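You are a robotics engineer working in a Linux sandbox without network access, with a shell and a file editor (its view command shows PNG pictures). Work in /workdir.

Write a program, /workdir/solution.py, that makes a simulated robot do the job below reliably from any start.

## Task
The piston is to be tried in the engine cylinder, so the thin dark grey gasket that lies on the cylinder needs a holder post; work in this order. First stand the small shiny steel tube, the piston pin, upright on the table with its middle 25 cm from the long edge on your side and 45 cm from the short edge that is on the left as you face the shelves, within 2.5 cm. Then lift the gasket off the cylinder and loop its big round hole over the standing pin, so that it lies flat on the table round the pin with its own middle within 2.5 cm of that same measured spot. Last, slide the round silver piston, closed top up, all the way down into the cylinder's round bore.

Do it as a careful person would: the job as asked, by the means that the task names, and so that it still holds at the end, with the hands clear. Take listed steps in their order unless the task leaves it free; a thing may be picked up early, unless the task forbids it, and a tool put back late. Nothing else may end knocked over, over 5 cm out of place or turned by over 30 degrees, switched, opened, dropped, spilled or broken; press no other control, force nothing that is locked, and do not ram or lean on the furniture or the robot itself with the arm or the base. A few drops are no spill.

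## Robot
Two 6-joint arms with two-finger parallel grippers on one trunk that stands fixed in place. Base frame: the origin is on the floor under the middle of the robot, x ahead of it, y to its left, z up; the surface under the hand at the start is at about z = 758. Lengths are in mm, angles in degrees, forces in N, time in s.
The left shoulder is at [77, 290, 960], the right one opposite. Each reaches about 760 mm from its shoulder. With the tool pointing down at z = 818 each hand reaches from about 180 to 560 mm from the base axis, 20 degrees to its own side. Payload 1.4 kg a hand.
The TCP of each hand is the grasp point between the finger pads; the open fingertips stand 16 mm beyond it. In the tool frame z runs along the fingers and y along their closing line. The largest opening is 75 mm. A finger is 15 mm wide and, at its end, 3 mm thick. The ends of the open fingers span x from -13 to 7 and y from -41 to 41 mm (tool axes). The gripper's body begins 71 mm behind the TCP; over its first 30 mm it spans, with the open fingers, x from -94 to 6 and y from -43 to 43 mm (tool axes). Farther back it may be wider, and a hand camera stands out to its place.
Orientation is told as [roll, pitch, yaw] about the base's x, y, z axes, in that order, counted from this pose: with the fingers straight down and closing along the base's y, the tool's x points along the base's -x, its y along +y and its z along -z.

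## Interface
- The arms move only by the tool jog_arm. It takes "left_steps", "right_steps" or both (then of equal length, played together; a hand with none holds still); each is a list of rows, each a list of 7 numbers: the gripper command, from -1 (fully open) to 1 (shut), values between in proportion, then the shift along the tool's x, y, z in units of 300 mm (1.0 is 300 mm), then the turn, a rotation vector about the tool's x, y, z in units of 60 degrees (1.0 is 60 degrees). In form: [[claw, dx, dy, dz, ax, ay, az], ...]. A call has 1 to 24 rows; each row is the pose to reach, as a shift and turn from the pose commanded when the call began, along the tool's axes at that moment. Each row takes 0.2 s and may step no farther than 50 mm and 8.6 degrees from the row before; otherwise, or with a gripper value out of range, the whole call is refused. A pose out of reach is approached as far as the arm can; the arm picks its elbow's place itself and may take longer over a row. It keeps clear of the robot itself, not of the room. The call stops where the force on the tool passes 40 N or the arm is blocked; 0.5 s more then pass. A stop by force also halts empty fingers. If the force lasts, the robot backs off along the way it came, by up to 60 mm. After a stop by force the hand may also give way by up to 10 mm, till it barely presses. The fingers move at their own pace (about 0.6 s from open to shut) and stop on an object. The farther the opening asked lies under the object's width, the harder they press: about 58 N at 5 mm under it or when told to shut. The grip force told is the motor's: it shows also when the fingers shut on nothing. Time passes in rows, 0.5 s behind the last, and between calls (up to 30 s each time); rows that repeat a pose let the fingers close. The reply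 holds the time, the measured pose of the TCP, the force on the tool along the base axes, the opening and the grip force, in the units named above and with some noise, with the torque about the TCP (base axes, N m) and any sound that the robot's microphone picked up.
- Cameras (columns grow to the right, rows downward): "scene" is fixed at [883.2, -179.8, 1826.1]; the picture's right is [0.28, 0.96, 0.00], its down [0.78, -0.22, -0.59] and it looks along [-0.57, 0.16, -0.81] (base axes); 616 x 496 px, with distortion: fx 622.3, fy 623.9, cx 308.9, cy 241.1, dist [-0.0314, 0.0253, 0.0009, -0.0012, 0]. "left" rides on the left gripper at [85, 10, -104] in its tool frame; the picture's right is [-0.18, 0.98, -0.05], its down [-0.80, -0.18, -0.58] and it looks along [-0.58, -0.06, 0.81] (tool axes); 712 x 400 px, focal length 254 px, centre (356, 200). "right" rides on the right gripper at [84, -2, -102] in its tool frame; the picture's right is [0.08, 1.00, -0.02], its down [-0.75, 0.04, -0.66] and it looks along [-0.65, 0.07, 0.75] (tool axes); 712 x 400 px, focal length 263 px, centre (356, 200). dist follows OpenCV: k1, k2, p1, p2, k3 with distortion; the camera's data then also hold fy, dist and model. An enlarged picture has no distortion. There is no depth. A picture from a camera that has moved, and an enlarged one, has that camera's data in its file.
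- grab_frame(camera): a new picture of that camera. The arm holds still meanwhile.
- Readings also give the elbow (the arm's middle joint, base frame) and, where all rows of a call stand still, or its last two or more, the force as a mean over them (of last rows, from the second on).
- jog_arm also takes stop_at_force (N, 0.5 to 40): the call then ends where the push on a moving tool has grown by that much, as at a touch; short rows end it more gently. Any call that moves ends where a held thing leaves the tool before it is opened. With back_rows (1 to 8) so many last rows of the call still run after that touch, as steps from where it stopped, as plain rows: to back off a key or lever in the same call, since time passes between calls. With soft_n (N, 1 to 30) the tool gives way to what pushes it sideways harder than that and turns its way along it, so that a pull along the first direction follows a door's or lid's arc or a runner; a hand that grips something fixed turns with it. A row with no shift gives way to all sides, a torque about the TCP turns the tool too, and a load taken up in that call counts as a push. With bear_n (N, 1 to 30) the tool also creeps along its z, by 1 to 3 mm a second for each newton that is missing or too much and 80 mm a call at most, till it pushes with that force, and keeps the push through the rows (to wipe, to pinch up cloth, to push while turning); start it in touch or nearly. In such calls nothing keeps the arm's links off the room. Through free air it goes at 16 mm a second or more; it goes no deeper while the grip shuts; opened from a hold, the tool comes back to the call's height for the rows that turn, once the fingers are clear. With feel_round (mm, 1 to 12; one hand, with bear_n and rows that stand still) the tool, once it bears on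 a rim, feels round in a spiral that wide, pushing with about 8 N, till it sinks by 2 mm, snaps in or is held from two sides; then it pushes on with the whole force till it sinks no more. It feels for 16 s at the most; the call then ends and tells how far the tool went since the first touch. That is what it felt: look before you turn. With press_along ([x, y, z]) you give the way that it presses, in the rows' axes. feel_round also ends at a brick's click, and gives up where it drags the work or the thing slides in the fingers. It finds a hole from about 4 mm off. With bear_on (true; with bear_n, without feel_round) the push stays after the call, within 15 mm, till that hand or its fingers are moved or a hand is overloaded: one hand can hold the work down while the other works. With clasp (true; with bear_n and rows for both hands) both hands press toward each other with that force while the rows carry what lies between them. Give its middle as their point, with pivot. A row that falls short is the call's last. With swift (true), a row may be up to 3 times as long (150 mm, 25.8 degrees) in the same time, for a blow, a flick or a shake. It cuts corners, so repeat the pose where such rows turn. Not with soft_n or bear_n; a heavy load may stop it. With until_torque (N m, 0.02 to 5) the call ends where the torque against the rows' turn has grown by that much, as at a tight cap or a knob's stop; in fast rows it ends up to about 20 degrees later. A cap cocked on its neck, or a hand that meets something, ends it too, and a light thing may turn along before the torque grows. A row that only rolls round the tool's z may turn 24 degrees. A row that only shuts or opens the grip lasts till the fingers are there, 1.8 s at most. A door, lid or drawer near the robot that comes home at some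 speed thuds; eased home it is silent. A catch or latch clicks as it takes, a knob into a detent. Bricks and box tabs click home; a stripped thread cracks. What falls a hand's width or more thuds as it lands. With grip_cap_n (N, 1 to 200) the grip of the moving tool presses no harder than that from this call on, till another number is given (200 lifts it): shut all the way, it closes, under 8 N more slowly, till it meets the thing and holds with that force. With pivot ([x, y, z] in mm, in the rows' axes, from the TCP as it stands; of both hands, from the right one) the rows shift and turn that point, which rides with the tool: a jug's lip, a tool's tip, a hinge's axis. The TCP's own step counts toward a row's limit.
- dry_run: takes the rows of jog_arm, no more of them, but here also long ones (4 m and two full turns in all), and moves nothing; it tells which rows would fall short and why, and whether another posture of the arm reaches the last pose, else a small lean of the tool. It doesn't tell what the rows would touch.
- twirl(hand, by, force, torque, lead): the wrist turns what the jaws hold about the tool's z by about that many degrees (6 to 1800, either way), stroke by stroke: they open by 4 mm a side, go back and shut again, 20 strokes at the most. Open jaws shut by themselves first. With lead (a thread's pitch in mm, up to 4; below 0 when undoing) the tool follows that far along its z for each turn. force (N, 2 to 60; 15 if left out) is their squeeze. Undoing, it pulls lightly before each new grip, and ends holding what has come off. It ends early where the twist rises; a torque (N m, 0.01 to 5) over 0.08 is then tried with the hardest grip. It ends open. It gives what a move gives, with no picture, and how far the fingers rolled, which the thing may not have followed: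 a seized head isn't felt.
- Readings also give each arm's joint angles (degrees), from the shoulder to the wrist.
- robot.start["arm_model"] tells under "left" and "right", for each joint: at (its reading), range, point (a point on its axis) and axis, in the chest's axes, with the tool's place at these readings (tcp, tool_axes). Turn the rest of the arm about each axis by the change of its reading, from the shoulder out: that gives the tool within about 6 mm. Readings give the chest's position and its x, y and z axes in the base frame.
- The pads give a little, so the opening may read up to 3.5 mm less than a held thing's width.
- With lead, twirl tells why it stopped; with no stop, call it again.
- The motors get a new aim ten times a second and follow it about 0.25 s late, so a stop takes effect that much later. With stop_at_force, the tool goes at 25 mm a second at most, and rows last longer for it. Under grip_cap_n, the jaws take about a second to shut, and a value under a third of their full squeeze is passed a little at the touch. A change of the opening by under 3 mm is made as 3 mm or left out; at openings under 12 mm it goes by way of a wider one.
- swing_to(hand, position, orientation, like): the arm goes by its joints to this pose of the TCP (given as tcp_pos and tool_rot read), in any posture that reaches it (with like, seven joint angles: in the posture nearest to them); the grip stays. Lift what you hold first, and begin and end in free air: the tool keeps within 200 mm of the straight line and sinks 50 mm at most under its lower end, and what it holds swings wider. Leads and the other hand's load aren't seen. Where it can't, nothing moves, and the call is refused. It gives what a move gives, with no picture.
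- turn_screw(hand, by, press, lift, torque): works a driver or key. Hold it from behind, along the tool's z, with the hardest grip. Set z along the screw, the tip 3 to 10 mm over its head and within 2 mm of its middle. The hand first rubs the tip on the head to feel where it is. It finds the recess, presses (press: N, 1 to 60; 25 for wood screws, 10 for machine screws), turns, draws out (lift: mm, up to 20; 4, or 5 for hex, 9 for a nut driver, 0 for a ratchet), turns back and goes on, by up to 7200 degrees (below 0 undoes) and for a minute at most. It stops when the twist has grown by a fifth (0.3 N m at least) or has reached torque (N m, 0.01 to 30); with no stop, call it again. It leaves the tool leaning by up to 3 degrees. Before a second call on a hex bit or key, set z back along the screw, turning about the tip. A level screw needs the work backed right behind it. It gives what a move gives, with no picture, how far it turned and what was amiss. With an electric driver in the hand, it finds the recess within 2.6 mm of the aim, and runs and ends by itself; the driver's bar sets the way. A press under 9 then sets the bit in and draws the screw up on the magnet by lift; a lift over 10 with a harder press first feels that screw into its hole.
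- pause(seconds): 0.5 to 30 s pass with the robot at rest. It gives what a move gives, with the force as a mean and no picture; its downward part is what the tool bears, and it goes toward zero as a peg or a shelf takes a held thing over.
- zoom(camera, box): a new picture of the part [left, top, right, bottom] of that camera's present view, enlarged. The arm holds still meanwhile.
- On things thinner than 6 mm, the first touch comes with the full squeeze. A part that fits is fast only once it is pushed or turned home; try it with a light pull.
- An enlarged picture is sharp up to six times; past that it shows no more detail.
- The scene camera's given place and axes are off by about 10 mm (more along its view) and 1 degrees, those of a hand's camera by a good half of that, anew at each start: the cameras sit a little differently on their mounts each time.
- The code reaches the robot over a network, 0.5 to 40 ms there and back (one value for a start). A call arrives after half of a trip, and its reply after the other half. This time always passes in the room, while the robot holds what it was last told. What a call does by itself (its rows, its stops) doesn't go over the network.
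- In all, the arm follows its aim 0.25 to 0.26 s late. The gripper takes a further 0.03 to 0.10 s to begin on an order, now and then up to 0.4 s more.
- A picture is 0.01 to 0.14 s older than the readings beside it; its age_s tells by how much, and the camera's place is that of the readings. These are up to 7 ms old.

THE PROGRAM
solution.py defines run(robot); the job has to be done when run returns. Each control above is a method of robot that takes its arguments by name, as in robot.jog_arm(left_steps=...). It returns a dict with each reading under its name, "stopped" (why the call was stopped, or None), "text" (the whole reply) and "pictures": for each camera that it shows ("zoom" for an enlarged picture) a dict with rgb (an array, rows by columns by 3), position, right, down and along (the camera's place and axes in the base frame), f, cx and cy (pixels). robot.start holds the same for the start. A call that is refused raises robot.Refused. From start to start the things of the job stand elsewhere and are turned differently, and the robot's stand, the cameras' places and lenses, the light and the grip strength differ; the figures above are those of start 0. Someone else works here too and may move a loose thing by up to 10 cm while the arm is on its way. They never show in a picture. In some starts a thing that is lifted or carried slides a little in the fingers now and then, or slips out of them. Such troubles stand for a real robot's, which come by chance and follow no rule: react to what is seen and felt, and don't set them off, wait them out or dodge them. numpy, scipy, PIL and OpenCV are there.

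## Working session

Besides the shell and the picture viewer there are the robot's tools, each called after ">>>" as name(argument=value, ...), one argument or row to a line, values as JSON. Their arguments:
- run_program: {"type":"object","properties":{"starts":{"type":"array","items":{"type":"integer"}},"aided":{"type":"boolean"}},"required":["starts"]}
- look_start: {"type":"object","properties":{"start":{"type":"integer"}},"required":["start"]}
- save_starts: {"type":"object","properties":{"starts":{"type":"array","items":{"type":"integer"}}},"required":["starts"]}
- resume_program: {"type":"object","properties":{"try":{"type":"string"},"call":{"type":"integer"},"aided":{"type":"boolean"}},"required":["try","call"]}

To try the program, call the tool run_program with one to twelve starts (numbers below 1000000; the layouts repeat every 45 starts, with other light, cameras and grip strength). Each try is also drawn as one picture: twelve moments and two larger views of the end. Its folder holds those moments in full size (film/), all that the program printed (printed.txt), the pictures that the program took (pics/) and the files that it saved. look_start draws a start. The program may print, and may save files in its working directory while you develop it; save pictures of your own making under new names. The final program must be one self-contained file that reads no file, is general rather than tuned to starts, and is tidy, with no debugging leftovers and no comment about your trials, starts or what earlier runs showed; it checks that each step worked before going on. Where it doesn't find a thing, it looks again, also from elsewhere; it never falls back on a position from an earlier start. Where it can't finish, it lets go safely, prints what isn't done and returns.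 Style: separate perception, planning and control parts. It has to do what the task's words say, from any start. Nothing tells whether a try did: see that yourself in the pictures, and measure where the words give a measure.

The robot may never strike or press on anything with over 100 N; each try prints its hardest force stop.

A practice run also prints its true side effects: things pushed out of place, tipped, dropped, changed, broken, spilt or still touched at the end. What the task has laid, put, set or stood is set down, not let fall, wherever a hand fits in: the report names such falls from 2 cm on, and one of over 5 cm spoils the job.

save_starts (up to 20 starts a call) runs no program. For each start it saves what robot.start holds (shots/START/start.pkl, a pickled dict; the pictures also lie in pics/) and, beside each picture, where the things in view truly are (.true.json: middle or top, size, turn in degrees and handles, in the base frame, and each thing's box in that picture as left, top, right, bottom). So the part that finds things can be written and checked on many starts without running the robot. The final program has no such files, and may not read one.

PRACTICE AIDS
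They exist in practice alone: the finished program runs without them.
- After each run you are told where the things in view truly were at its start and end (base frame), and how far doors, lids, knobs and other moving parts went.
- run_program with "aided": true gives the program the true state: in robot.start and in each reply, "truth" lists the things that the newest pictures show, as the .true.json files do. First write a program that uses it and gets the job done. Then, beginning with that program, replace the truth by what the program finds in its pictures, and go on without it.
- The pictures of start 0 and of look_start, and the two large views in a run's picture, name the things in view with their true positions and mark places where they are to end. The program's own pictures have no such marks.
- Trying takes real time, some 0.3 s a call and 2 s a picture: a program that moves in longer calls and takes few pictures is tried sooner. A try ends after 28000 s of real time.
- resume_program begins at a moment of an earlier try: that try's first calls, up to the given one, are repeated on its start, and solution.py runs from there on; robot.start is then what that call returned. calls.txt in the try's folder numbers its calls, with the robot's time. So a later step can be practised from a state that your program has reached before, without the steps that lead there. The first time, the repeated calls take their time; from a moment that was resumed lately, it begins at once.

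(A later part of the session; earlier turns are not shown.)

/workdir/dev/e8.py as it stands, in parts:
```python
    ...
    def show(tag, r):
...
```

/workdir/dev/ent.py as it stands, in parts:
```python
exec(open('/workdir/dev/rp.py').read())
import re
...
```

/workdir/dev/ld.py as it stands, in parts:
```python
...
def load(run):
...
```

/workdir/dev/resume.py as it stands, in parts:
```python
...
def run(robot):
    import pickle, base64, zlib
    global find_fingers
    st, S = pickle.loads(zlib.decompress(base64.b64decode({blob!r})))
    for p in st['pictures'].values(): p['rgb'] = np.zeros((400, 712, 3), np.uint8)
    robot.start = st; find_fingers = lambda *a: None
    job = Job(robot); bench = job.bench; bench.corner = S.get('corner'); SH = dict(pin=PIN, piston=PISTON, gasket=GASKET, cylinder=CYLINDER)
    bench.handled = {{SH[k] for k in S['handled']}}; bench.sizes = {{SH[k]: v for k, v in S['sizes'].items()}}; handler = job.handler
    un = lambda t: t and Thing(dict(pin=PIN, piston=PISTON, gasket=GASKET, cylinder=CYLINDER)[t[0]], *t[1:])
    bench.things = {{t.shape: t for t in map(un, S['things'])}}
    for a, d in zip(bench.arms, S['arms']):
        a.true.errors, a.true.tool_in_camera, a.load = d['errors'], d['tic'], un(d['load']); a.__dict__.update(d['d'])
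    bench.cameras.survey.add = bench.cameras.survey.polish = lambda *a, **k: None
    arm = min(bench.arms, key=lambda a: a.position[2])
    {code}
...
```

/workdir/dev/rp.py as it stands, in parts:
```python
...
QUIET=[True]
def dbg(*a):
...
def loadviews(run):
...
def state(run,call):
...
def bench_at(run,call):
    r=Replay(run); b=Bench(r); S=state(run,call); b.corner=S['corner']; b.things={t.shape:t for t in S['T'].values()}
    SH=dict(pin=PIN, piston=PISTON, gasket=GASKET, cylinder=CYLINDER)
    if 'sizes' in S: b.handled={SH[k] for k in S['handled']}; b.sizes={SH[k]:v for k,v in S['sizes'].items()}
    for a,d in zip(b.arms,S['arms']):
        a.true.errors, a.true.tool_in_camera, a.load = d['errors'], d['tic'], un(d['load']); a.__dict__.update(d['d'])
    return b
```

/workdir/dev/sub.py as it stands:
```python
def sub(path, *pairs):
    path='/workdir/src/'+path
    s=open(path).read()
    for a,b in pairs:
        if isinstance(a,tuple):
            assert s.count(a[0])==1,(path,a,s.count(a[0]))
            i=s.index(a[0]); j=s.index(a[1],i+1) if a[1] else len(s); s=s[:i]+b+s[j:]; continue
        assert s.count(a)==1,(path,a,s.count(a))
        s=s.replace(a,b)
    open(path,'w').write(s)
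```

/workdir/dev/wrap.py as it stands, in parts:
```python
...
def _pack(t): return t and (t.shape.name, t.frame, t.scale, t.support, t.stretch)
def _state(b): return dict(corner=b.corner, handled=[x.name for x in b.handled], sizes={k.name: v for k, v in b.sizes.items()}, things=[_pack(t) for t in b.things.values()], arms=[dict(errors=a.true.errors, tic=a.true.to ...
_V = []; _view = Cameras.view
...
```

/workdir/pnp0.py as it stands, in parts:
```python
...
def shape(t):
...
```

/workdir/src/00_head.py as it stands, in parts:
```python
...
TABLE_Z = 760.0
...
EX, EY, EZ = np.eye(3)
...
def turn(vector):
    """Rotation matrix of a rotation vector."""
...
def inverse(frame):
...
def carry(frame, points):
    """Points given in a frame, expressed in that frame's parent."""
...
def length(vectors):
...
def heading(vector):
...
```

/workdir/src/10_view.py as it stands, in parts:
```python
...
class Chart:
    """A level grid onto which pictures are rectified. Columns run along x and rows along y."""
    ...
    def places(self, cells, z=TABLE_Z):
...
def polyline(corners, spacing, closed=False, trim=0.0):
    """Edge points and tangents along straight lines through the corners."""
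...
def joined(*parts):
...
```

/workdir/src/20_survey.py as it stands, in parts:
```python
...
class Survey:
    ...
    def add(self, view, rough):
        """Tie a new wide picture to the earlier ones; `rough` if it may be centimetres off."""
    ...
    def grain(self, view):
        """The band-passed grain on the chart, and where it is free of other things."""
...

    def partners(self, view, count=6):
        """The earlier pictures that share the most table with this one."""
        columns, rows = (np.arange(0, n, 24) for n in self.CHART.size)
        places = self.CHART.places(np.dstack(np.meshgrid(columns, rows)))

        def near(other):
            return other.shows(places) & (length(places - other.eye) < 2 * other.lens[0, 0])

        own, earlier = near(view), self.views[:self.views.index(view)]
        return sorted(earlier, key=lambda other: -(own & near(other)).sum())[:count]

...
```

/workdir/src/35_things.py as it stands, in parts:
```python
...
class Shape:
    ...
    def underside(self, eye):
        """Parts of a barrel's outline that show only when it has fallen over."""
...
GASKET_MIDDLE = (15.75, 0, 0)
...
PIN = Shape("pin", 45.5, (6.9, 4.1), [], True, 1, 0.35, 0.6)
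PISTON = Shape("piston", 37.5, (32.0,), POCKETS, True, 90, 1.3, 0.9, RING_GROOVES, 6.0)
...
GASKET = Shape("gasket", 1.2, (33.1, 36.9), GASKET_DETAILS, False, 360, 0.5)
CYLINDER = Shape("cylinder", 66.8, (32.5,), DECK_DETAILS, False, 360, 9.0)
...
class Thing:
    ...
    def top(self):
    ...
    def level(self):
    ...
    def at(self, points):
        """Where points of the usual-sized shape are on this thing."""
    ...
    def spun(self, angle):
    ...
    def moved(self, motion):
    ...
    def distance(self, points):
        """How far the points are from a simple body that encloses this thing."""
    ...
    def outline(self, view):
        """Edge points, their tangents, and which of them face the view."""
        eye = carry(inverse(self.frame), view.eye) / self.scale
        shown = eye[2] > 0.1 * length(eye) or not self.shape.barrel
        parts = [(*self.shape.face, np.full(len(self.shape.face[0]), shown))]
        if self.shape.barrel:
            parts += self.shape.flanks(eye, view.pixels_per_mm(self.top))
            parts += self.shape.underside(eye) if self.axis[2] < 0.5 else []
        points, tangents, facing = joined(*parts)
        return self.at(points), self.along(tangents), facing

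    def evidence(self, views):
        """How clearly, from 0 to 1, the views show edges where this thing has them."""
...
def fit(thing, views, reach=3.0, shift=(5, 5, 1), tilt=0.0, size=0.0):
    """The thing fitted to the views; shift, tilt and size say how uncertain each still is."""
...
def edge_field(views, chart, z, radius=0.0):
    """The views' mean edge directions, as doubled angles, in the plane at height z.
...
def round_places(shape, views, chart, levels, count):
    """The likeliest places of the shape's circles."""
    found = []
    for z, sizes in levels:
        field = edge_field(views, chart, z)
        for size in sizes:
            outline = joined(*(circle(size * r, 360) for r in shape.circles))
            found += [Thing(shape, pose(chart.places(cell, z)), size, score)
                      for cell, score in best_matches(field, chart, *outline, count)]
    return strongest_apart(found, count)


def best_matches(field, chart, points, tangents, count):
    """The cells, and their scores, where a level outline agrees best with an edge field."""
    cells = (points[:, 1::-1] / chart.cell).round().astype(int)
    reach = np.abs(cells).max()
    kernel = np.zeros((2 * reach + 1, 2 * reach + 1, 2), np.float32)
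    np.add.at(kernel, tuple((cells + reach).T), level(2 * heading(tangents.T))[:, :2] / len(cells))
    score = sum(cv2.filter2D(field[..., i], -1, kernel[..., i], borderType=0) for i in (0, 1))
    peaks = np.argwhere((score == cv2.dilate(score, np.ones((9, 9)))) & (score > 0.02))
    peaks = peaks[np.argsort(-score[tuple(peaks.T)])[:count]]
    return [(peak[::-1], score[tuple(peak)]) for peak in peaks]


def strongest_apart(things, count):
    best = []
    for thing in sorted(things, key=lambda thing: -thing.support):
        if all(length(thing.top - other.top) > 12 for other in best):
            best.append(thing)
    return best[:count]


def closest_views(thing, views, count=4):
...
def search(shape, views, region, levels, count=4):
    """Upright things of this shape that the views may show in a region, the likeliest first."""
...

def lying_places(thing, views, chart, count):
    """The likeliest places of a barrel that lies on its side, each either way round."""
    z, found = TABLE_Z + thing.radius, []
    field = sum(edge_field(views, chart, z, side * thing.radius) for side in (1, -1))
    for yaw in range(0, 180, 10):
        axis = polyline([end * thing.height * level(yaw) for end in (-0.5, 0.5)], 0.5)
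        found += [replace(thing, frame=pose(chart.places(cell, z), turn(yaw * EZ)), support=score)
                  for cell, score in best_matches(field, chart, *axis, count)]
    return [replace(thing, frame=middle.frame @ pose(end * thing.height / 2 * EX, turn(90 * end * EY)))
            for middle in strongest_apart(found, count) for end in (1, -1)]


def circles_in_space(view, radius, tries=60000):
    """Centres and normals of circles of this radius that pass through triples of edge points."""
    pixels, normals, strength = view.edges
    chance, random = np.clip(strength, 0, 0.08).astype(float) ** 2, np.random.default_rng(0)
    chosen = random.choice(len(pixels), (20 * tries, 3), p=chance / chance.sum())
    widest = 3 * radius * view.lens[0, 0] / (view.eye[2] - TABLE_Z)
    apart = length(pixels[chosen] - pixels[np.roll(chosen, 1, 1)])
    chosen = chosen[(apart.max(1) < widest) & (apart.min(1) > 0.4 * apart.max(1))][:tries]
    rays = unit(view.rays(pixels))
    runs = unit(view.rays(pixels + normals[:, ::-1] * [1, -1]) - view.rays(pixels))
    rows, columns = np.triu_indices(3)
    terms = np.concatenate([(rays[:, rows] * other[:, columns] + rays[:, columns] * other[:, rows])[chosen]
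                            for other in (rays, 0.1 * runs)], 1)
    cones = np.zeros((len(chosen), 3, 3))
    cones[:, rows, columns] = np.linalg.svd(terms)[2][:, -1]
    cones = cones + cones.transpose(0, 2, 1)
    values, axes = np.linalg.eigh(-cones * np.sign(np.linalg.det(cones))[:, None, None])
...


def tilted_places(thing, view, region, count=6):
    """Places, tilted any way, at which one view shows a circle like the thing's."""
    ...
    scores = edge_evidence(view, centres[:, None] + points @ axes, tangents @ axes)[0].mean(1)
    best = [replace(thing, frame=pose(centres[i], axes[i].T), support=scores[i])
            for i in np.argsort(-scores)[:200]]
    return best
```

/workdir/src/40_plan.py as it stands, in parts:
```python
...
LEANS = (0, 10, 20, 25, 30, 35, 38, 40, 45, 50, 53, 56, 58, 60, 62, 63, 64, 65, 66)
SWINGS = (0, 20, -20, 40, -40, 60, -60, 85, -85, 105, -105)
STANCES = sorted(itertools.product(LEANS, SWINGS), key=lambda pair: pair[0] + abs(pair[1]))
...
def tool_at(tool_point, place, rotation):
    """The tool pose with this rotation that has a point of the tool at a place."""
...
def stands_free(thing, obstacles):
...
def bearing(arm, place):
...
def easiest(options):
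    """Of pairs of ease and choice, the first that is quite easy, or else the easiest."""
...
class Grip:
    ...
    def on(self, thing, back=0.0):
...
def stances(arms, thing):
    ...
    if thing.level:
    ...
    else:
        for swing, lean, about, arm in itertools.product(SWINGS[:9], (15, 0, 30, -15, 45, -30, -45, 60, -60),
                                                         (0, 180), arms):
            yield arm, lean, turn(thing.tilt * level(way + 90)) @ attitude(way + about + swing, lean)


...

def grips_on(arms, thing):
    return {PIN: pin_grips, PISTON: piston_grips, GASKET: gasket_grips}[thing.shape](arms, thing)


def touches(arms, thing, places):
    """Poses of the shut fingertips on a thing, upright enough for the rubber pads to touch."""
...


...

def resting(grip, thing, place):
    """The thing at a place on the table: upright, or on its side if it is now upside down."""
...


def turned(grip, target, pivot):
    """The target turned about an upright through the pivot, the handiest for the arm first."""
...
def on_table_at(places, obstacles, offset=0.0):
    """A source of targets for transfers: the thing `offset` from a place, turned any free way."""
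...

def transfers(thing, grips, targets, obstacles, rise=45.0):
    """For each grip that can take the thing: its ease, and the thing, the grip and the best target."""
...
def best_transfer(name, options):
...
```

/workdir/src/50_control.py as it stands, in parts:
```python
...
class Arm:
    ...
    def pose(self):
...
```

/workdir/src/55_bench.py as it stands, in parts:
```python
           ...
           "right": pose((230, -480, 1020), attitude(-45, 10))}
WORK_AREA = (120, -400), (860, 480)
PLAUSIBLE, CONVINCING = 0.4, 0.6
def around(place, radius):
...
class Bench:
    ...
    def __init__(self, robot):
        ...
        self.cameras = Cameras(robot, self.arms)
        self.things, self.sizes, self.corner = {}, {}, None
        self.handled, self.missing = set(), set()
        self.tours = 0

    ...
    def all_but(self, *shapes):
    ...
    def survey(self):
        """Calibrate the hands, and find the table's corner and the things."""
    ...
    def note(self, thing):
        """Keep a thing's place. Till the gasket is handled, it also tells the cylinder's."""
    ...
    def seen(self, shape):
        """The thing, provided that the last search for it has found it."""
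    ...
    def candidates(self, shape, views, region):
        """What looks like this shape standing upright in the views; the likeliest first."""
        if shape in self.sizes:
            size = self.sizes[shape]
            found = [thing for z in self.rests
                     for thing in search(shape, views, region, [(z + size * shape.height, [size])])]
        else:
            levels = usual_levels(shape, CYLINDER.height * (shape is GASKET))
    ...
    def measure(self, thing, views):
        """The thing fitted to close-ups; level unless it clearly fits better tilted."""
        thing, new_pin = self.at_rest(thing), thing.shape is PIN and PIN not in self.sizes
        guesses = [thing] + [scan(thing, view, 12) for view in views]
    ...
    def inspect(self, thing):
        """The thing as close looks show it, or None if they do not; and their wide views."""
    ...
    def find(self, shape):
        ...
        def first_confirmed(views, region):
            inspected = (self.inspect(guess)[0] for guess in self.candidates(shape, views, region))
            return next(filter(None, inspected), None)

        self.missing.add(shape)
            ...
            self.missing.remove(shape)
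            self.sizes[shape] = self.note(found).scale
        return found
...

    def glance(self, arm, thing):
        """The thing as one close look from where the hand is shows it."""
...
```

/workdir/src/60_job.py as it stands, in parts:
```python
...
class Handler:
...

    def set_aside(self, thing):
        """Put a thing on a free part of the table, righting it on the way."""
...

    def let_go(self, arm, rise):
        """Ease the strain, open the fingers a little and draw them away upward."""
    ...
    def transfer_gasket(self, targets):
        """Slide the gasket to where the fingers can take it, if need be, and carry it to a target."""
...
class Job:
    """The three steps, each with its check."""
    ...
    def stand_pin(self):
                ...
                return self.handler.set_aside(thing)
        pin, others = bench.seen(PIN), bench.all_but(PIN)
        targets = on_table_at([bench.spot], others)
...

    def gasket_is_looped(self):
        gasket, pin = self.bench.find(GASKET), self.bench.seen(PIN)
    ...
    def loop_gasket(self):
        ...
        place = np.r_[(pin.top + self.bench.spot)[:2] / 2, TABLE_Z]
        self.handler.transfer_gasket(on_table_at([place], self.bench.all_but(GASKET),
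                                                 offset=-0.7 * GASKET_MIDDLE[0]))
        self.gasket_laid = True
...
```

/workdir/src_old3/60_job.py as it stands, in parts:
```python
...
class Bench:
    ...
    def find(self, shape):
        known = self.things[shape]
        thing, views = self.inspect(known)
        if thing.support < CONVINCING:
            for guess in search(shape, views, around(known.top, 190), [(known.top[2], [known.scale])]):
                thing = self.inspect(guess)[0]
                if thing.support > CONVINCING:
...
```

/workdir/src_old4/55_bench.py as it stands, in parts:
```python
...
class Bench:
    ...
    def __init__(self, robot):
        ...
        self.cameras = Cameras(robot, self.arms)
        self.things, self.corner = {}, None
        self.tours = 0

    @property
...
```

View /workdir/v/a.png

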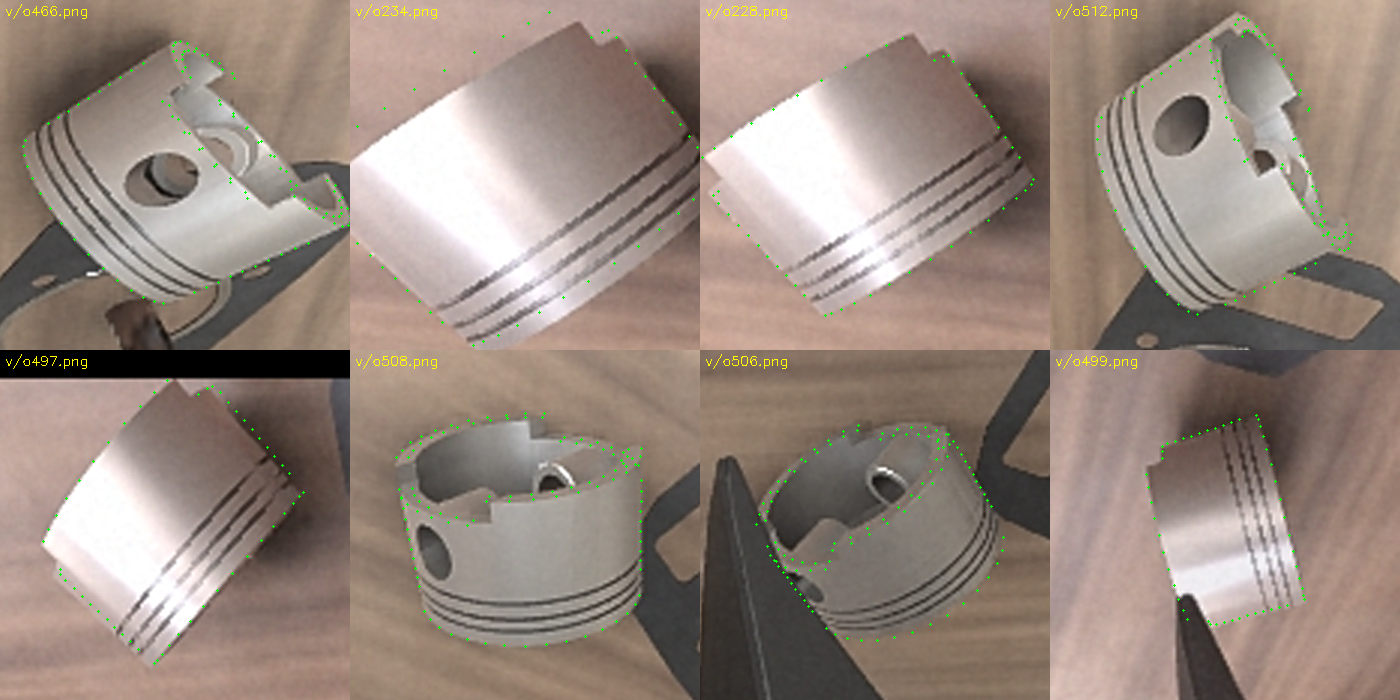

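```bash
cd /workdir && cat > dev/t.py <<'EOF'
exec(open('/workdir/dev/sub.py').read())
sub('35_things.py',
('for cell, score in best_matches(field, chart, *outline, count)]','for cell, score in peaks(agreement(field, chart, *outline), count)]'),
(('def best_matches','def strongest_apart'),'''def agreement(field, chart, points, tangents):
    """For each cell, how well a level outline centred there agrees with an edge field."""
    cells = (points[:, 1::-1] / chart.cell).round().astype(int)
    reach = np.abs(cells).max()
    kernel = np.zeros((2 * reach + 1, 2 * reach + 1, 2), np.float32)
    np.add.at(kernel, tuple((cells + reach).T), level(2 * heading(tangents.T))[:, :2] / len(cells))
    return sum(cv2.filter2D(field[..., i], -1, kernel[..., i], borderType=0) for i in (0, 1))


def peaks(score, count):
    """The cells and scores of the highest peaks."""
    cells = np.argwhere((score == cv2.dilate(score, np.ones((9, 9)))) & (score > 0.02))
    cells = cells[np.argsort(-score[tuple(cells.T)])[:count]]
    return [(cell[::-1], score[tuple(cell)]) for cell in cells]


'''),
('''        if all(length(thing.top - other.top) > 12 for other in best):
            best.append(thing)
    return best[:count]
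''','''        if len(best) < count and all(length(thing.top - other.top) > 12
                                     or thing.axis @ other.axis < 0.95 for other in best):
            best.append(thing)
    return best
'''),
(('def lying_places','def circles_in_space'),'''def lying_places(thing, views, chart, count):
    """The likeliest places of a barrel on its side: its flanks and its rims both have to show."""
    radius, found = thing.radius, []
    flanks = sum(edge_field(views, chart, TABLE_Z + radius, side * radius) for side in (1, -1))
    back = edge_field(views, chart, TABLE_Z + 2 * radius - 1.5)
    depths = np.r_[0, thing.scale * np.array(thing.shape.grooves), thing.height]
    for yaw in range(0, 360, 8):
        axis, across = level(yaw), np.sqrt(5 * radius) * level(yaw + 90)
        rims = joined(*(polyline([across, -across] - depth * axis, 0.5) for depth in depths))
        score = (agreement(flanks, chart, *polyline([0 * axis, -thing.height * axis], 0.5)).clip(0)
                 * agreement(back, chart, *rims).clip(0))
        found += [replace(thing, support=merit, frame=pose(chart.places(cell, TABLE_Z + radius),
                                                           turn(90 * level(yaw + 90))))
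                  for cell, merit in peaks(np.sqrt(score), count)]
    return strongest_apart(found, count)


'''),
('def tilted_places(thing, view, region, count=6):','def tilted_places(thing, view, region, count):'),
('''    best = [replace(thing, frame=pose(centres[i], axes[i].T), support=scores[i])
            for i in np.argsort(-scores)[:200]]
    return best
''','''    best = strongest_apart([replace(thing, frame=pose(centres[i], axes[i].T), support=scores[i])
                            for i in np.argsort(-scores)[:200] if scores[i] > 0.4], count)
    if thing.shape.barrel:
        return best + [guess.flipped for guess in best]
    return [guess if guess.axis[2] > 0 else guess.flipped for guess in best]


def best_spin(thing, views):
    """The thing turned about its own axis to where the views show the most of it."""
    angles = {PIN: [0], PISTON: range(0, 180, 10)}.get(thing.shape, range(0, 360, 4))
    return max(map(thing.spun, angles), key=lambda guess: guess.evidence(views))


def search_fallen(thing, views, region, count=4):
    """Where the views may show the thing lying, leaning or upside down, the likeliest first."""
    found = []
    if thing.shape.barrel:
        for guess in lying_places(thing, views, Chart(*region, 1.5), 30):
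            near = closest_views(guess, views)
            for reach in (5.0, 2.0):
                guess = fit(best_spin(guess, near), near, reach, (5, 5, 1), tilt=2)
            found.append(guess)
    for view in views if thing.shape is not PIN else []:
        for guess in tilted_places(thing, view, region, 8):
            for reach in (6.0, 4.0):
                guess = fit(best_spin(guess, [view]), [view], reach, (15, 15, 15), tilt=10)
            if guess.support > 0.4:
                found.append(fit(guess, closest_views(guess, views), 4.0, (5, 5, 5), tilt=4))
    found = strongest_apart([guess for guess in found if guess.bottom > TABLE_Z - 8], count)
    for t in found: dbg('   FALLEN', t.shape.name, t.top, t.axis, t.support)  #DBG
    return found
'''),
)
EOF
python3 dev/t.py; grep -n "peaks" src/*.py | head; cat > dev/t2.py <<'EOF'
exec(open('/workdir/dev/rp.py').read())
QUIET[0]=False
V={v.call:v for v in loadviews('029_start10') if v.call in (228,231,234,237,466,469) or 484<v.call<517}
g=state('029_start10',228)['T']['piston']; best=replace(g,frame=pickle.load(open('v/lying.pkl','rb')))
tour=[v for c,v in V.items() if c>484]
for vs,reg in (([V[228],V[231]],around(best.top,190)),([V[466],V[469]],around(best.top,190)),(tour,WORK_AREA)):
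    ts=lying_places(g,vs,Chart(*reg,1.5),30)
    print([(i,round(t.support,3)) for i,t in enumerate(ts) if length(t.top-best.top)<10 and t.axis@best.axis>.9],ts[0].support)
    t0=time.time(); search_fallen(g,vs,reg); print(time.time()-t0)
V={v.call:v for v in loadviews('034_start1') if 111<v.call<152 and not v.zoom}
g=state('034_start1',112)['T']['gasket']
for vs,reg in (([V[112],V[115]],around(g.top,190)),([v for c,v in V.items() if c>116],WORK_AREA)):
    t0=time.time(); search_fallen(g,vs,reg); print(time.time()-t0)
EOF
python3 dev/t2.py
```

```text
src/10_view.py:211:    peaks = np.where((here >= before) & (here > after), here, 0)
src/10_view.py:212:    merit = peaks / (peaks + 0.08) * np.exp(-(steps[1:-1] / reach) ** 2)
src/10_view.py:216:    return steps[1:-1][best[1]] + fraction / 2, peaks[best]
src/35_things.py:334:                      for cell, score in peaks(agreement(field, chart, *outline), count)]
src/35_things.py:347:def peaks(score, count):
src/35_things.py:348:    """The cells and scores of the highest peaks."""
src/35_things.py:395:                  for cell, merit in peaks(np.sqrt(score), count)]
[(0, np.float32(0.186))] 0.18581714
   FALLEN piston [407.79   1.1  791.45] [ 0.89  0.45 -0.01] 0.9
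   FALLEN piston [368.46 -18.88 791.58] [-0.89 -0.45 -0.01] 0.54
   FALLEN piston [395.52 127.46 755.55] [ 0.08 -0.01 -1.  ] 0.51
   FALLEN piston [576.06 -60.97 910.14] [ 0.7  -0.19  0.69] 0.45
6.217990875244141
[(10, np.float32(0.096))] 0.1421129
   FALLEN piston [413.06   2.48 792.68] [0.89 0.45 0.  ] 0.49
   FALLEN piston [ 535.28 -175.7   827.16] [-0.01 -0.01  1.  ] 0.47
   FALLEN piston [364.1  -4.3 783.4] [-0.88  0.29 -0.38] 0.45
   FALLEN piston [384.44   1.97 792.87] [ 0.04  1.   -0.01] 0.42
4.867547512054443
[] 0.418504Traceback (most recent call last):
  File "/workdir/dev/t2.py", line 9, in <module>
    t0=time.time(); search_fallen(g,vs,reg); print(time.time()-t0)
                    ~~~~~~~~~~~~~^^^^^^^^^^
  File "/workdir/src/35_things.py", line 459, in search_fallen
    guess = fit(best_spin(guess, [view]), [view], reach, (15, 15, 15), tilt=10)
  File "/workdir/src/35_things.py", line 209, in fit
    values, shares = fit_edges(views, lambda v, view: changed(v).outline(view), np.zeros(7),
                     ~~~~~~~~~^^^^^^^^^^^^^^^^^^^^^^^^^^^^^^^^^^^^^^^^^^^^^^^^^^^^^^^^^^^^^^
                               spread, reaches)
                               ^^^^^^^^^^^^^^^^
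  File "/workdir/src/10_view.py", line 242, in fit_edges
    moved = [view.project(outline(values + 0.01 * spread * row, view)[0][used])
                          ~~~~~~~~~~~~~~~~~~~~~~~~~~~~~~~~~~~~~~~~~~~~~~^^^^^^
IndexError: boolean index did not match indexed array along axis 0; size of axis is 332 but size of corresponding boolean axis is 440
```

```bash
cd /workdir && cat > dev/t.py <<'EOF'
exec(open('/workdir/dev/sub.py').read())
sub('35_things.py',
('''            parts += self.shape.underside(eye) if self.axis[2] < 0.5 else []
''','''            parts += [(points, tangents, facing & (self.axis[2] < 0.5))
                      for points, tangents, facing in self.shape.underside(eye)]
'''),
('def peaks(','def highest('),('score in peaks(','score in highest('),('merit in peaks(','merit in highest('))
EOF
python3 dev/t.py; cat > dev/t2.py <<'EOF'
exec(open('/workdir/dev/rp.py').read())
QUIET[0]=False
V={v.call:v for v in loadviews('029_start10') if 484<v.call<517}
g=state('029_start10',228)['T']['piston']; best=replace(g,frame=pickle.load(open('v/lying.pkl','rb')))
tour=[v for c,v in V.items() if c>484]
t0=time.time(); ts=lying_places(g,tour,Chart(*WORK_AREA,1.5),300); print(time.time()-t0)
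print([(i,round(t.support,3)) for i,t in enumerate(ts) if length(t.top-best.top)<10 and t.axis@best.axis>.9],ts[0].support)
print([tuple(t.top[:2].astype(int).tolist()) for t in ts[:40]])
ev=[t.evidence(closest_views(t,tour)) for t in ts]; o=np.argsort(ev)[::-1]
print([(k,round(ev[i],2)) for k,i in enumerate(o) if length(ts[i].top-best.top)<10 and ts[i].axis@best.axis>.9],max(ev))
V={v.call:v for v in loadviews('034_start1') if 111<v.call<152 and not v.zoom}
g=state('034_start1',112)['T']['gasket']
for vs,reg in (([V[112],V[115]],around(g.top,190)),([v for c,v in V.items() if c>116],WORK_AREA)):
    t0=time.time(); search_fallen(g,vs,reg); print(time.time()-t0)
EOF
python3 dev/t2.py
```

```text
3.36281156539917
[(147, np.float32(0.171))] 0.418504
[(793, 285), (786, 186), (807, 197), (789, 200), (822, 146), (700, -232), (802, 150), (706, -214), (838, -148), (793, 269), (807, 63), (760, 278), (723, -176), (804, 50), (816, 140), (735, 170), (805, 177), (822, 186), (811, 198), (735, 183), (756, 183), (772, 137), (781, 188), (790, 201), (802, 141), (805, 161), (711, -172), (783, -25), (820, -139), (798, -131), (754, 170), (723, -218), (811, 123), (718, -233), (835, 281), (700, -254), (780, 185), (807, 138), (769, 125), (723, -161)]
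[(4, np.float64(0.32))] 0.3513303084892861
   FALLEN gasket [366.04 -48.98 806.22] [-0.83  0.38  0.41] 0.73
   FALLEN gasket [416.68 -99.31 842.3 ] [0.01 0.   1.  ] 0.37
   FALLEN gasket [347.03 -57.56 844.01] [-0.79  0.51  0.35] 0.26
   FALLEN gasket [369.18 -53.27 810.63] [ 0.44 -0.5   0.74] 0.24
2.242365598678589
   FALLEN gasket [366.33 -48.86 806.41] [-0.83  0.37  0.41] 0.67
   FALLEN gasket [421.27 -92.94 833.43] [-0.    0.03  1.  ] 0.36
   FALLEN gasket [630.25 314.07 864.03] [-0.01  0.01  1.  ] 0.34
   FALLEN gasket [677.05 200.25 887.13] [0.09 0.   1.  ] 0.33
17.783437490463257
```

```bash
cd /workdir && cat > dev/t.py <<'EOF'
exec(open('/workdir/dev/sub.py').read())
sub('35_things.py',
('''        for guess in lying_places(thing, views, Chart(*region, 1.5), 30):
''','''        guesses = lying_places(thing, views, Chart(*region, 1.5), 200)
        guesses.sort(key=lambda guess: -guess.support * guess.evidence(closest_views(guess, views)) ** 2)
        for guess in guesses[:30]:
'''))
sub('20_survey.py',
('''    def partners(''','''    def bare_places(self, radius, stride=20):
        """Places round which more than one picture shows nothing but a plain surface."""
        rooms = [cv2.distanceTransform(np.uint8(self.grain(view)[1]), cv2.DIST_L2, 3)[::stride, ::stride]
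                 for view in self.views]
        bare = np.sum(self.CHART.cell * np.array(rooms) > radius, 0) > 1
        return self.CHART.places(stride * np.argwhere(bare)[:, ::-1])

    def partners('''))
sub('55_bench.py',
('WORK_AREA = (120, -400), (860, 480)','WORK_AREA = (120, -400), (820, 480)'),
('''            inspected = (self.inspect(guess)[0] for guess in self.candidates(shape, views, region))
            return next(filter(None, inspected), None)
''','''            inspected = (self.inspect(guess)[0] for guess in self.candidates(shape, views, region))
            return next(filter(None, inspected), None)
'''),
('''        """What looks like this shape standing upright in the views; the likeliest first."""
''','''        """What looks like this shape in the views, the likeliest first."""
'''),
('''            size = self.sizes[shape]
            found = [thing for z in self.rests
                     for thing in search(shape, views, region, [(z + size * shape.height, [size])])]
''','''            known = self.things[shape]
            found = [replace(thing, stretch=known.stretch) for z in self.rests
                     for thing in search(shape, views, region, [(z + known.height, [known.scale])])]
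            found += search_fallen(known, views, region) if shape in self.handled else []
'''),
('        if shape in self.sizes:','        if shape in self.measured:'),
('PIN not in self.sizes','PIN not in self.measured'),
('''        self.things, self.sizes, self.corner = {}, {}, None
        self.handled, self.missing = set(), set()
''','''        self.things, self.corner = {}, None
        self.measured, self.handled, self.missing = set(), set(), set()
'''),
(('            self.sizes[shape] = self.note(found).scale','    def glance'),'''            self.measured.add(shape)
            self.note(found)
        return found

    def free_places(self, thing):
        """Bare places on the table, off the spot and easy to reach; the nearest to the thing first."""
        places = [place for place in self.cameras.survey.bare_places(60)
                  if carry(inverse(self.corner), place)[:2].min() > 70
                  and length(place - self.spot) > 170
                  and all(other.distance(place) > 85 for other in self.all_but(thing.shape))
                  and any(240 < length((place - arm.linkage.points[0])[:2]) < 420 for arm in self.arms)]
        return sorted(places, key=lambda place: length(place - thing.top))[:24:4]

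'''))
for p in ('wrap','resume','rp'):
    p=f'/workdir/dev/{p}.py'; s=open(p).read()
    s=s.replace("sizes={k.name: v for k, v in b.sizes.items()}","sizes=[k.name for k in b.measured]").replace("bench.sizes = {{SH[k]: v for k, v in S['sizes'].items()}}","bench.measured = {{SH[k] for k in S['sizes']}}").replace("b.sizes={SH[k]:v for k,v in S['sizes'].items()}","b.measured={SH[k] for k in S['sizes']}"); open(p,'w').write(s)
EOF
python3 dev/t.py; cat > dev/fall.py <<'EOF'
exec(open('/workdir/dev/rp.py').read())
LOG=[]
def dbg(*a):
    if a[0]=='PLAN': LOG.append('%s %.1f/%d'%(a[2][0],a[4],round(a[6])))
class Fake(Handler):
    def transfer(s,name,options):
        thing,grip,target=best_transfer(name,options); s.bench.note(target)
rng=np.random.default_rng(1)
for run in sys.argv[2:]:
    b=bench_at(run,140); b.cameras.survey.views=[v for v in loadviews(run) if not v.zoom][:26]
    job=Job.__new__(Job); job.bench=b; job.handler=Fake(b); b.find=lambda s:b.things[s]
    print(run,np.array(b.free_places(b.things[PISTON]))[:,:2].tolist())
    T0=dict(b.things)
    for i in range(10):
        b.things=dict(T0); kind=sys.argv[1]; shape=PIN if kind=='pin' else PISTON; t=T0[shape]; LOG.clear(); t0=time.time()
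        if kind=='pin': del b.things[GASKET]; b.handled=set()
        while 1:
            c=(b.spot if kind=='pin' else T0[CYLINDER].top)+rng.uniform(40,200)*level(rng.uniform(0,360) if kind=='pin' else rng.uniform(80,280)); c[2]=TABLE_Z; yaw=rng.uniform(-180,180)
            f=replace(t,frame=pose(c,turn(180*EX)) if kind=='inv' else pose(c+t.radius*EZ,turn(90*level(yaw+90)))).spun(rng.uniform(0,360))
            if stands_free(f,b.all_but(shape)): break
        b.things[shape]=f
        try:
            for k in range(5):
                if b.things[shape].on_table: break
                job.stand_pin() if kind=='pin' else job.handler.set_aside(b.things[shape])
            res=b.things[shape].on_table
        except Setback as e: res='FAIL'
        print('  ',c[:2].round(),round(yaw),'gap',round(min(o.distance(f.skin).min() for o in b.all_but(shape))),LOG,res,'%.0fs'%(time.time()-t0))
EOF
python3 dev/fall.py lying 034_start17 034_start7 & python3 dev/fall.py pin 034_start17 > v/pin.txt; wait; cat v/pin.txt
```

```text
034_start17 [[390.0, -50.0], [360.0, -20.0], [330.0, 10.0], [360.0, -380.0], [300.0, 190.0], [450.0, 340.0]]
   [479.  -8.] -5 gap 57 [] FAIL 2s
   [ 457. -256.] 15 gap 100 [] FAIL 2s
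   [ 515. -234.] 41 gap 43 [] FAIL 1s
   [ 547. -253.] 33 gap 29 [] FAIL 2s
   [ 420. -125.] 4 gap 116 [] FAIL 2s
   [ 541. -287.] 136 gap 53 ['r 1.0/-45'] True 3s
   [469.   1.] -103 gap 39 ['r 1.0/-30'] True 2s
   [ 603. -287.] -126 gap 24 ['r 1.0/-30'] True 1s
   [418. -70.] 32 gap 102 ['l 1.0/60'] True 4s
   [ 579. -266.] 118 gap 40 ['r 1.0/-45'] True 3s
034_start7 [[330.0, -20.0], [300.0, 40.0], [300.0, 400.0], [270.0, 460.0]]
   [400.  84.] 97 gap 23 ['l 0.9/-30'] True 3s
   [484. 144.] 117 gap 67 ['l 0.9/-30'] True 4s
   [508.  73.] -86 gap 44 [] FAIL 1s
   [351.   5.] 132 gap 39 ['r 1.0/45'] True 5s
   [347.  60.] 16 gap 51 ['l 0.7/60'] True 2s
   [443. -93.] 71 gap 14 ['l 0.7/-45'] True 2s
   [395.  -2.] 59 gap 16 ['l 0.9/-45'] True 2s
   [ 442. -153.] 82 gap 57 [] FAIL 1s
   [ 380. -189.] 105 gap 114 ['r 1.0/45'] True 1s
   [ 477. -164.] 68 gap 57 [] FAIL 1s
034_start17 [[390.0, -50.0], [360.0, -20.0], [330.0, 10.0], [360.0, -380.0], [300.0, 190.0], [450.0, 340.0]]
   [584. 117.] -128 gap 150 ['l 0.6/60'] True 1s
   [389. 196.] 118 gap 258 ['r 0.5/60'] True 1s
   [594. 176.] 91 gap 168 ['l 0.5/60'] True 1s
   [490.  64.] -71 gap 135 ['r 0.6/60'] True 1s
   [418. 190.] -107 gap 276 ['l 1.0/60'] True 0s
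   [438. 312.] -5 gap 365 ['l 0.5/-45'] True 1s
   [438. -37.] 15 gap 58 ['l 1.0/60'] True 1s
   [533. 142.] 6 gap 180 ['l 0.5/-45'] True 1s
   [492.  17.] 41 gap 100 [] FAIL 1s
   [423. 146.] -15 gap 240 ['r 0.7/60'] True 1s
```

```bash
cd /workdir && cat > dev/t.py <<'EOF'
exec(open('/workdir/dev/sub.py').read())
sub('40_plan.py',
('''        for swing, lean, about, arm in itertools.product(SWINGS[:9], (15, 0, 30, -15, 45, -30, -45, 60, -60),
                                                         (0, 180), arms):
''','''        for swing, lean, about, arm in itertools.product(SWINGS[:9], ANY_LEAN, (0, 180), arms):
'''),
('SWINGS = (','ANY_LEAN = (15, 0, 30, -15, 45, -30, -45, 52, 60, -60, -90, -75, 75, 90, -105, -120, -135)\nSWINGS = ('),
(('def resting(','def transfers'),'''def turned(grip, target, pivot, swings=SWINGS):
    """The target turned about an upright through the pivot, the handiest for the arm first."""
    ahead = bearing(grip.arm, pivot) + 90 - heading(grip.on(target)[:3, 1])
    return [target.moved(pose(pivot, turn((ahead + swing) * EZ)) @ pose(-pivot)) for swing in swings]


def upright_at(places, obstacles, offset=0.0):
    """A source of targets for transfers: the thing `offset` from a place, turned any free way."""
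    def targets(grip, thing):
        for place in places:
            standing = replace(thing, frame=pose(place + (offset, 0, thing.height)))
            yield from (each for each in turned(grip, standing, place) if stands_free(each, obstacles))

    return targets


def lying_at(places, obstacles):
    """A source of targets: a barrel on its side, across the arm, which can then right it."""
    def targets(grip, thing):
        _, closing, pointing = grip.on(thing)[:3, :3].T
        roll = min((turn(angle * closing) for angle in range(-120, 121, 3)),
                   key=lambda rotation: rotation[2] @ pointing + 9 * abs(rotation[2] @ thing.axis))
        for place in places:
            lying = replace(thing, frame=tool_at(-thing.height / 2 * EZ, place + thing.radius * EZ,
                                                 roll @ thing.frame[:3, :3]))
            yield from (each for each in turned(grip, lying, place, (85, -85))
                        if stands_free(each, obstacles))

    return targets


'''),
(('def grips_on','def touches'),''),
)
sub('60_job.py',
(('    def set_aside','    def let_go'),'''    def stand(self, thing, places):
        """Stand the pin or the piston at one of the places, or else lay it where that is easier."""
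        bench, others = self.bench, self.bench.all_but(thing.shape)
        grips = pin_grips if thing.shape is PIN else piston_grips
        ends = [thing, thing.flipped] if thing.shape is PIN and not thing.level else [thing]

        def options(targets):
            return (option for end in ends
                    for option in transfers(end, grips(bench.arms, end), targets, others))

        righting = easiest(options(upright_at(places, others)))
        if righting[0] or thing.level:
            self.transfer(thing.shape.name, [righting])
        else:
            self.transfer(thing.shape.name, options(lying_at(bench.free_places(thing), others)))

    def set_aside(self, thing):
        places = self.bench.free_places(thing)
        if thing.shape is GASKET:
            self.transfer_gasket(upright_at(places, self.bench.all_but(GASKET), -GASKET_MIDDLE[0]))
        else:
            self.stand(thing, places)

'''),
(('        pin, others = bench.seen(PIN), bench.all_but(PIN)','    def gasket_is_looped'),'''        return self.handler.stand(bench.seen(PIN), [bench.spot])

'''),
('transfer_gasket(on_table_at([place], self.bench.all_but(GASKET),\n                                                 offset','transfer_gasket(upright_at([place], self.bench.all_but(GASKET),\n                                                offset'),
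)
EOF
python3 dev/t.py; python3 dev/fall.py lying 034_start17 034_start7 & python3 dev/fall.py inv 034_start17 > v/pin.txt; wait; cat v/pin.txt
```

```text
034_start17 [[390.0, -50.0], [360.0, -20.0], [330.0, 10.0], [360.0, -380.0], [300.0, 190.0], [450.0, 340.0]]
   [479.  -8.] -5 gap 57 ['l 1.0/90', 'l 1.0/60'] True 12s
   [ 457. -256.] 15 gap 100 ['r 1.0/90', 'r 1.0/45'] True 5s
   [ 515. -234.] 41 gap 43 ['r 1.0/90', 'r 1.0/45'] True 5s
   [ 547. -253.] 33 gap 29 [] FAIL 6s
   [ 420. -125.] 4 gap 116 ['r 1.0/90', 'l 1.0/-30'] True 5s
   [ 541. -287.] 136 gap 53 ['r 1.0/-45'] True 4s
   [469.   1.] -103 gap 39 ['r 1.0/-30'] True 2s
   [ 603. -287.] -126 gap 24 ['r 1.0/-30'] True 1s
   [418. -70.] 32 gap 102 ['l 1.0/60'] True 7s
   [ 579. -266.] 118 gap 40 ['r 1.0/-45'] True 4s
034_start7 [[330.0, -20.0], [300.0, 40.0], [300.0, 400.0], [270.0, 460.0]]
   [400.  84.] 97 gap 23 ['l 0.9/-30'] True 5s
   [484. 144.] 117 gap 67 ['l 0.9/-30'] True 5s
   [508.  73.] -86 gap 44 ['l 1.0/-135', 'r 0.9/-30'] True 13s
   [351.   5.] 132 gap 39 ['r 1.0/52'] True 1s
   [347.  60.] 16 gap 51 ['l 0.7/60'] True 4s
   [443. -93.] 71 gap 14 ['l 0.7/-45'] True 4s
   [395.  -2.] 59 gap 16 ['l 0.9/-45'] True 4s
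   [ 442. -153.] 82 gap 57 ['l 1.0/-60', 'l 0.9/-45'] True 10s
   [ 380. -189.] 105 gap 114 ['r 1.0/45'] True 1s
   [ 477. -164.] 68 gap 57 ['r 1.0/90', 'r 1.0/52'] True 5s
034_start17 [[390.0, -50.0], [360.0, -20.0], [330.0, 10.0], [360.0, -380.0], [300.0, 190.0], [450.0, 340.0]]
   [605.   9.] 91 gap 12 ['l 1.0/-135', 'r 0.9/-45'] True 18s
   [479.  -8.] -5 gap 51 ['l 1.0/-135', 'r 1.0/-30'] True 23s
   [ 457. -256.] 15 gap 68 ['r 1.0/-135', 'r 1.0/45'] True 21s
   [ 515. -234.] 41 gap 14 ['r 1.0/-135', 'r 1.0/45'] True 18s
   [ 547. -253.] 33 gap 16 ['r 1.0/-135', 'r 1.0/45'] True 14s
   [ 420. -125.] 4 gap 83 ['r 1.0/-130', 'l 1.0/-30'] True 27s
   [ 541. -287.] 136 gap 49 ['r 1.0/-135', 'r 1.0/45'] True 18s
   [469.   1.] -103 gap 44 ['r 1.0/-135', 'r 1.0/45'] True 25s
   [ 603. -287.] -126 gap 43 ['r 1.0/-135', 'r 1.0/45'] True 14s
   [418. -70.] 32 gap 86 ['r 1.0/-135', 'l 1.0/-45'] True 33s
```

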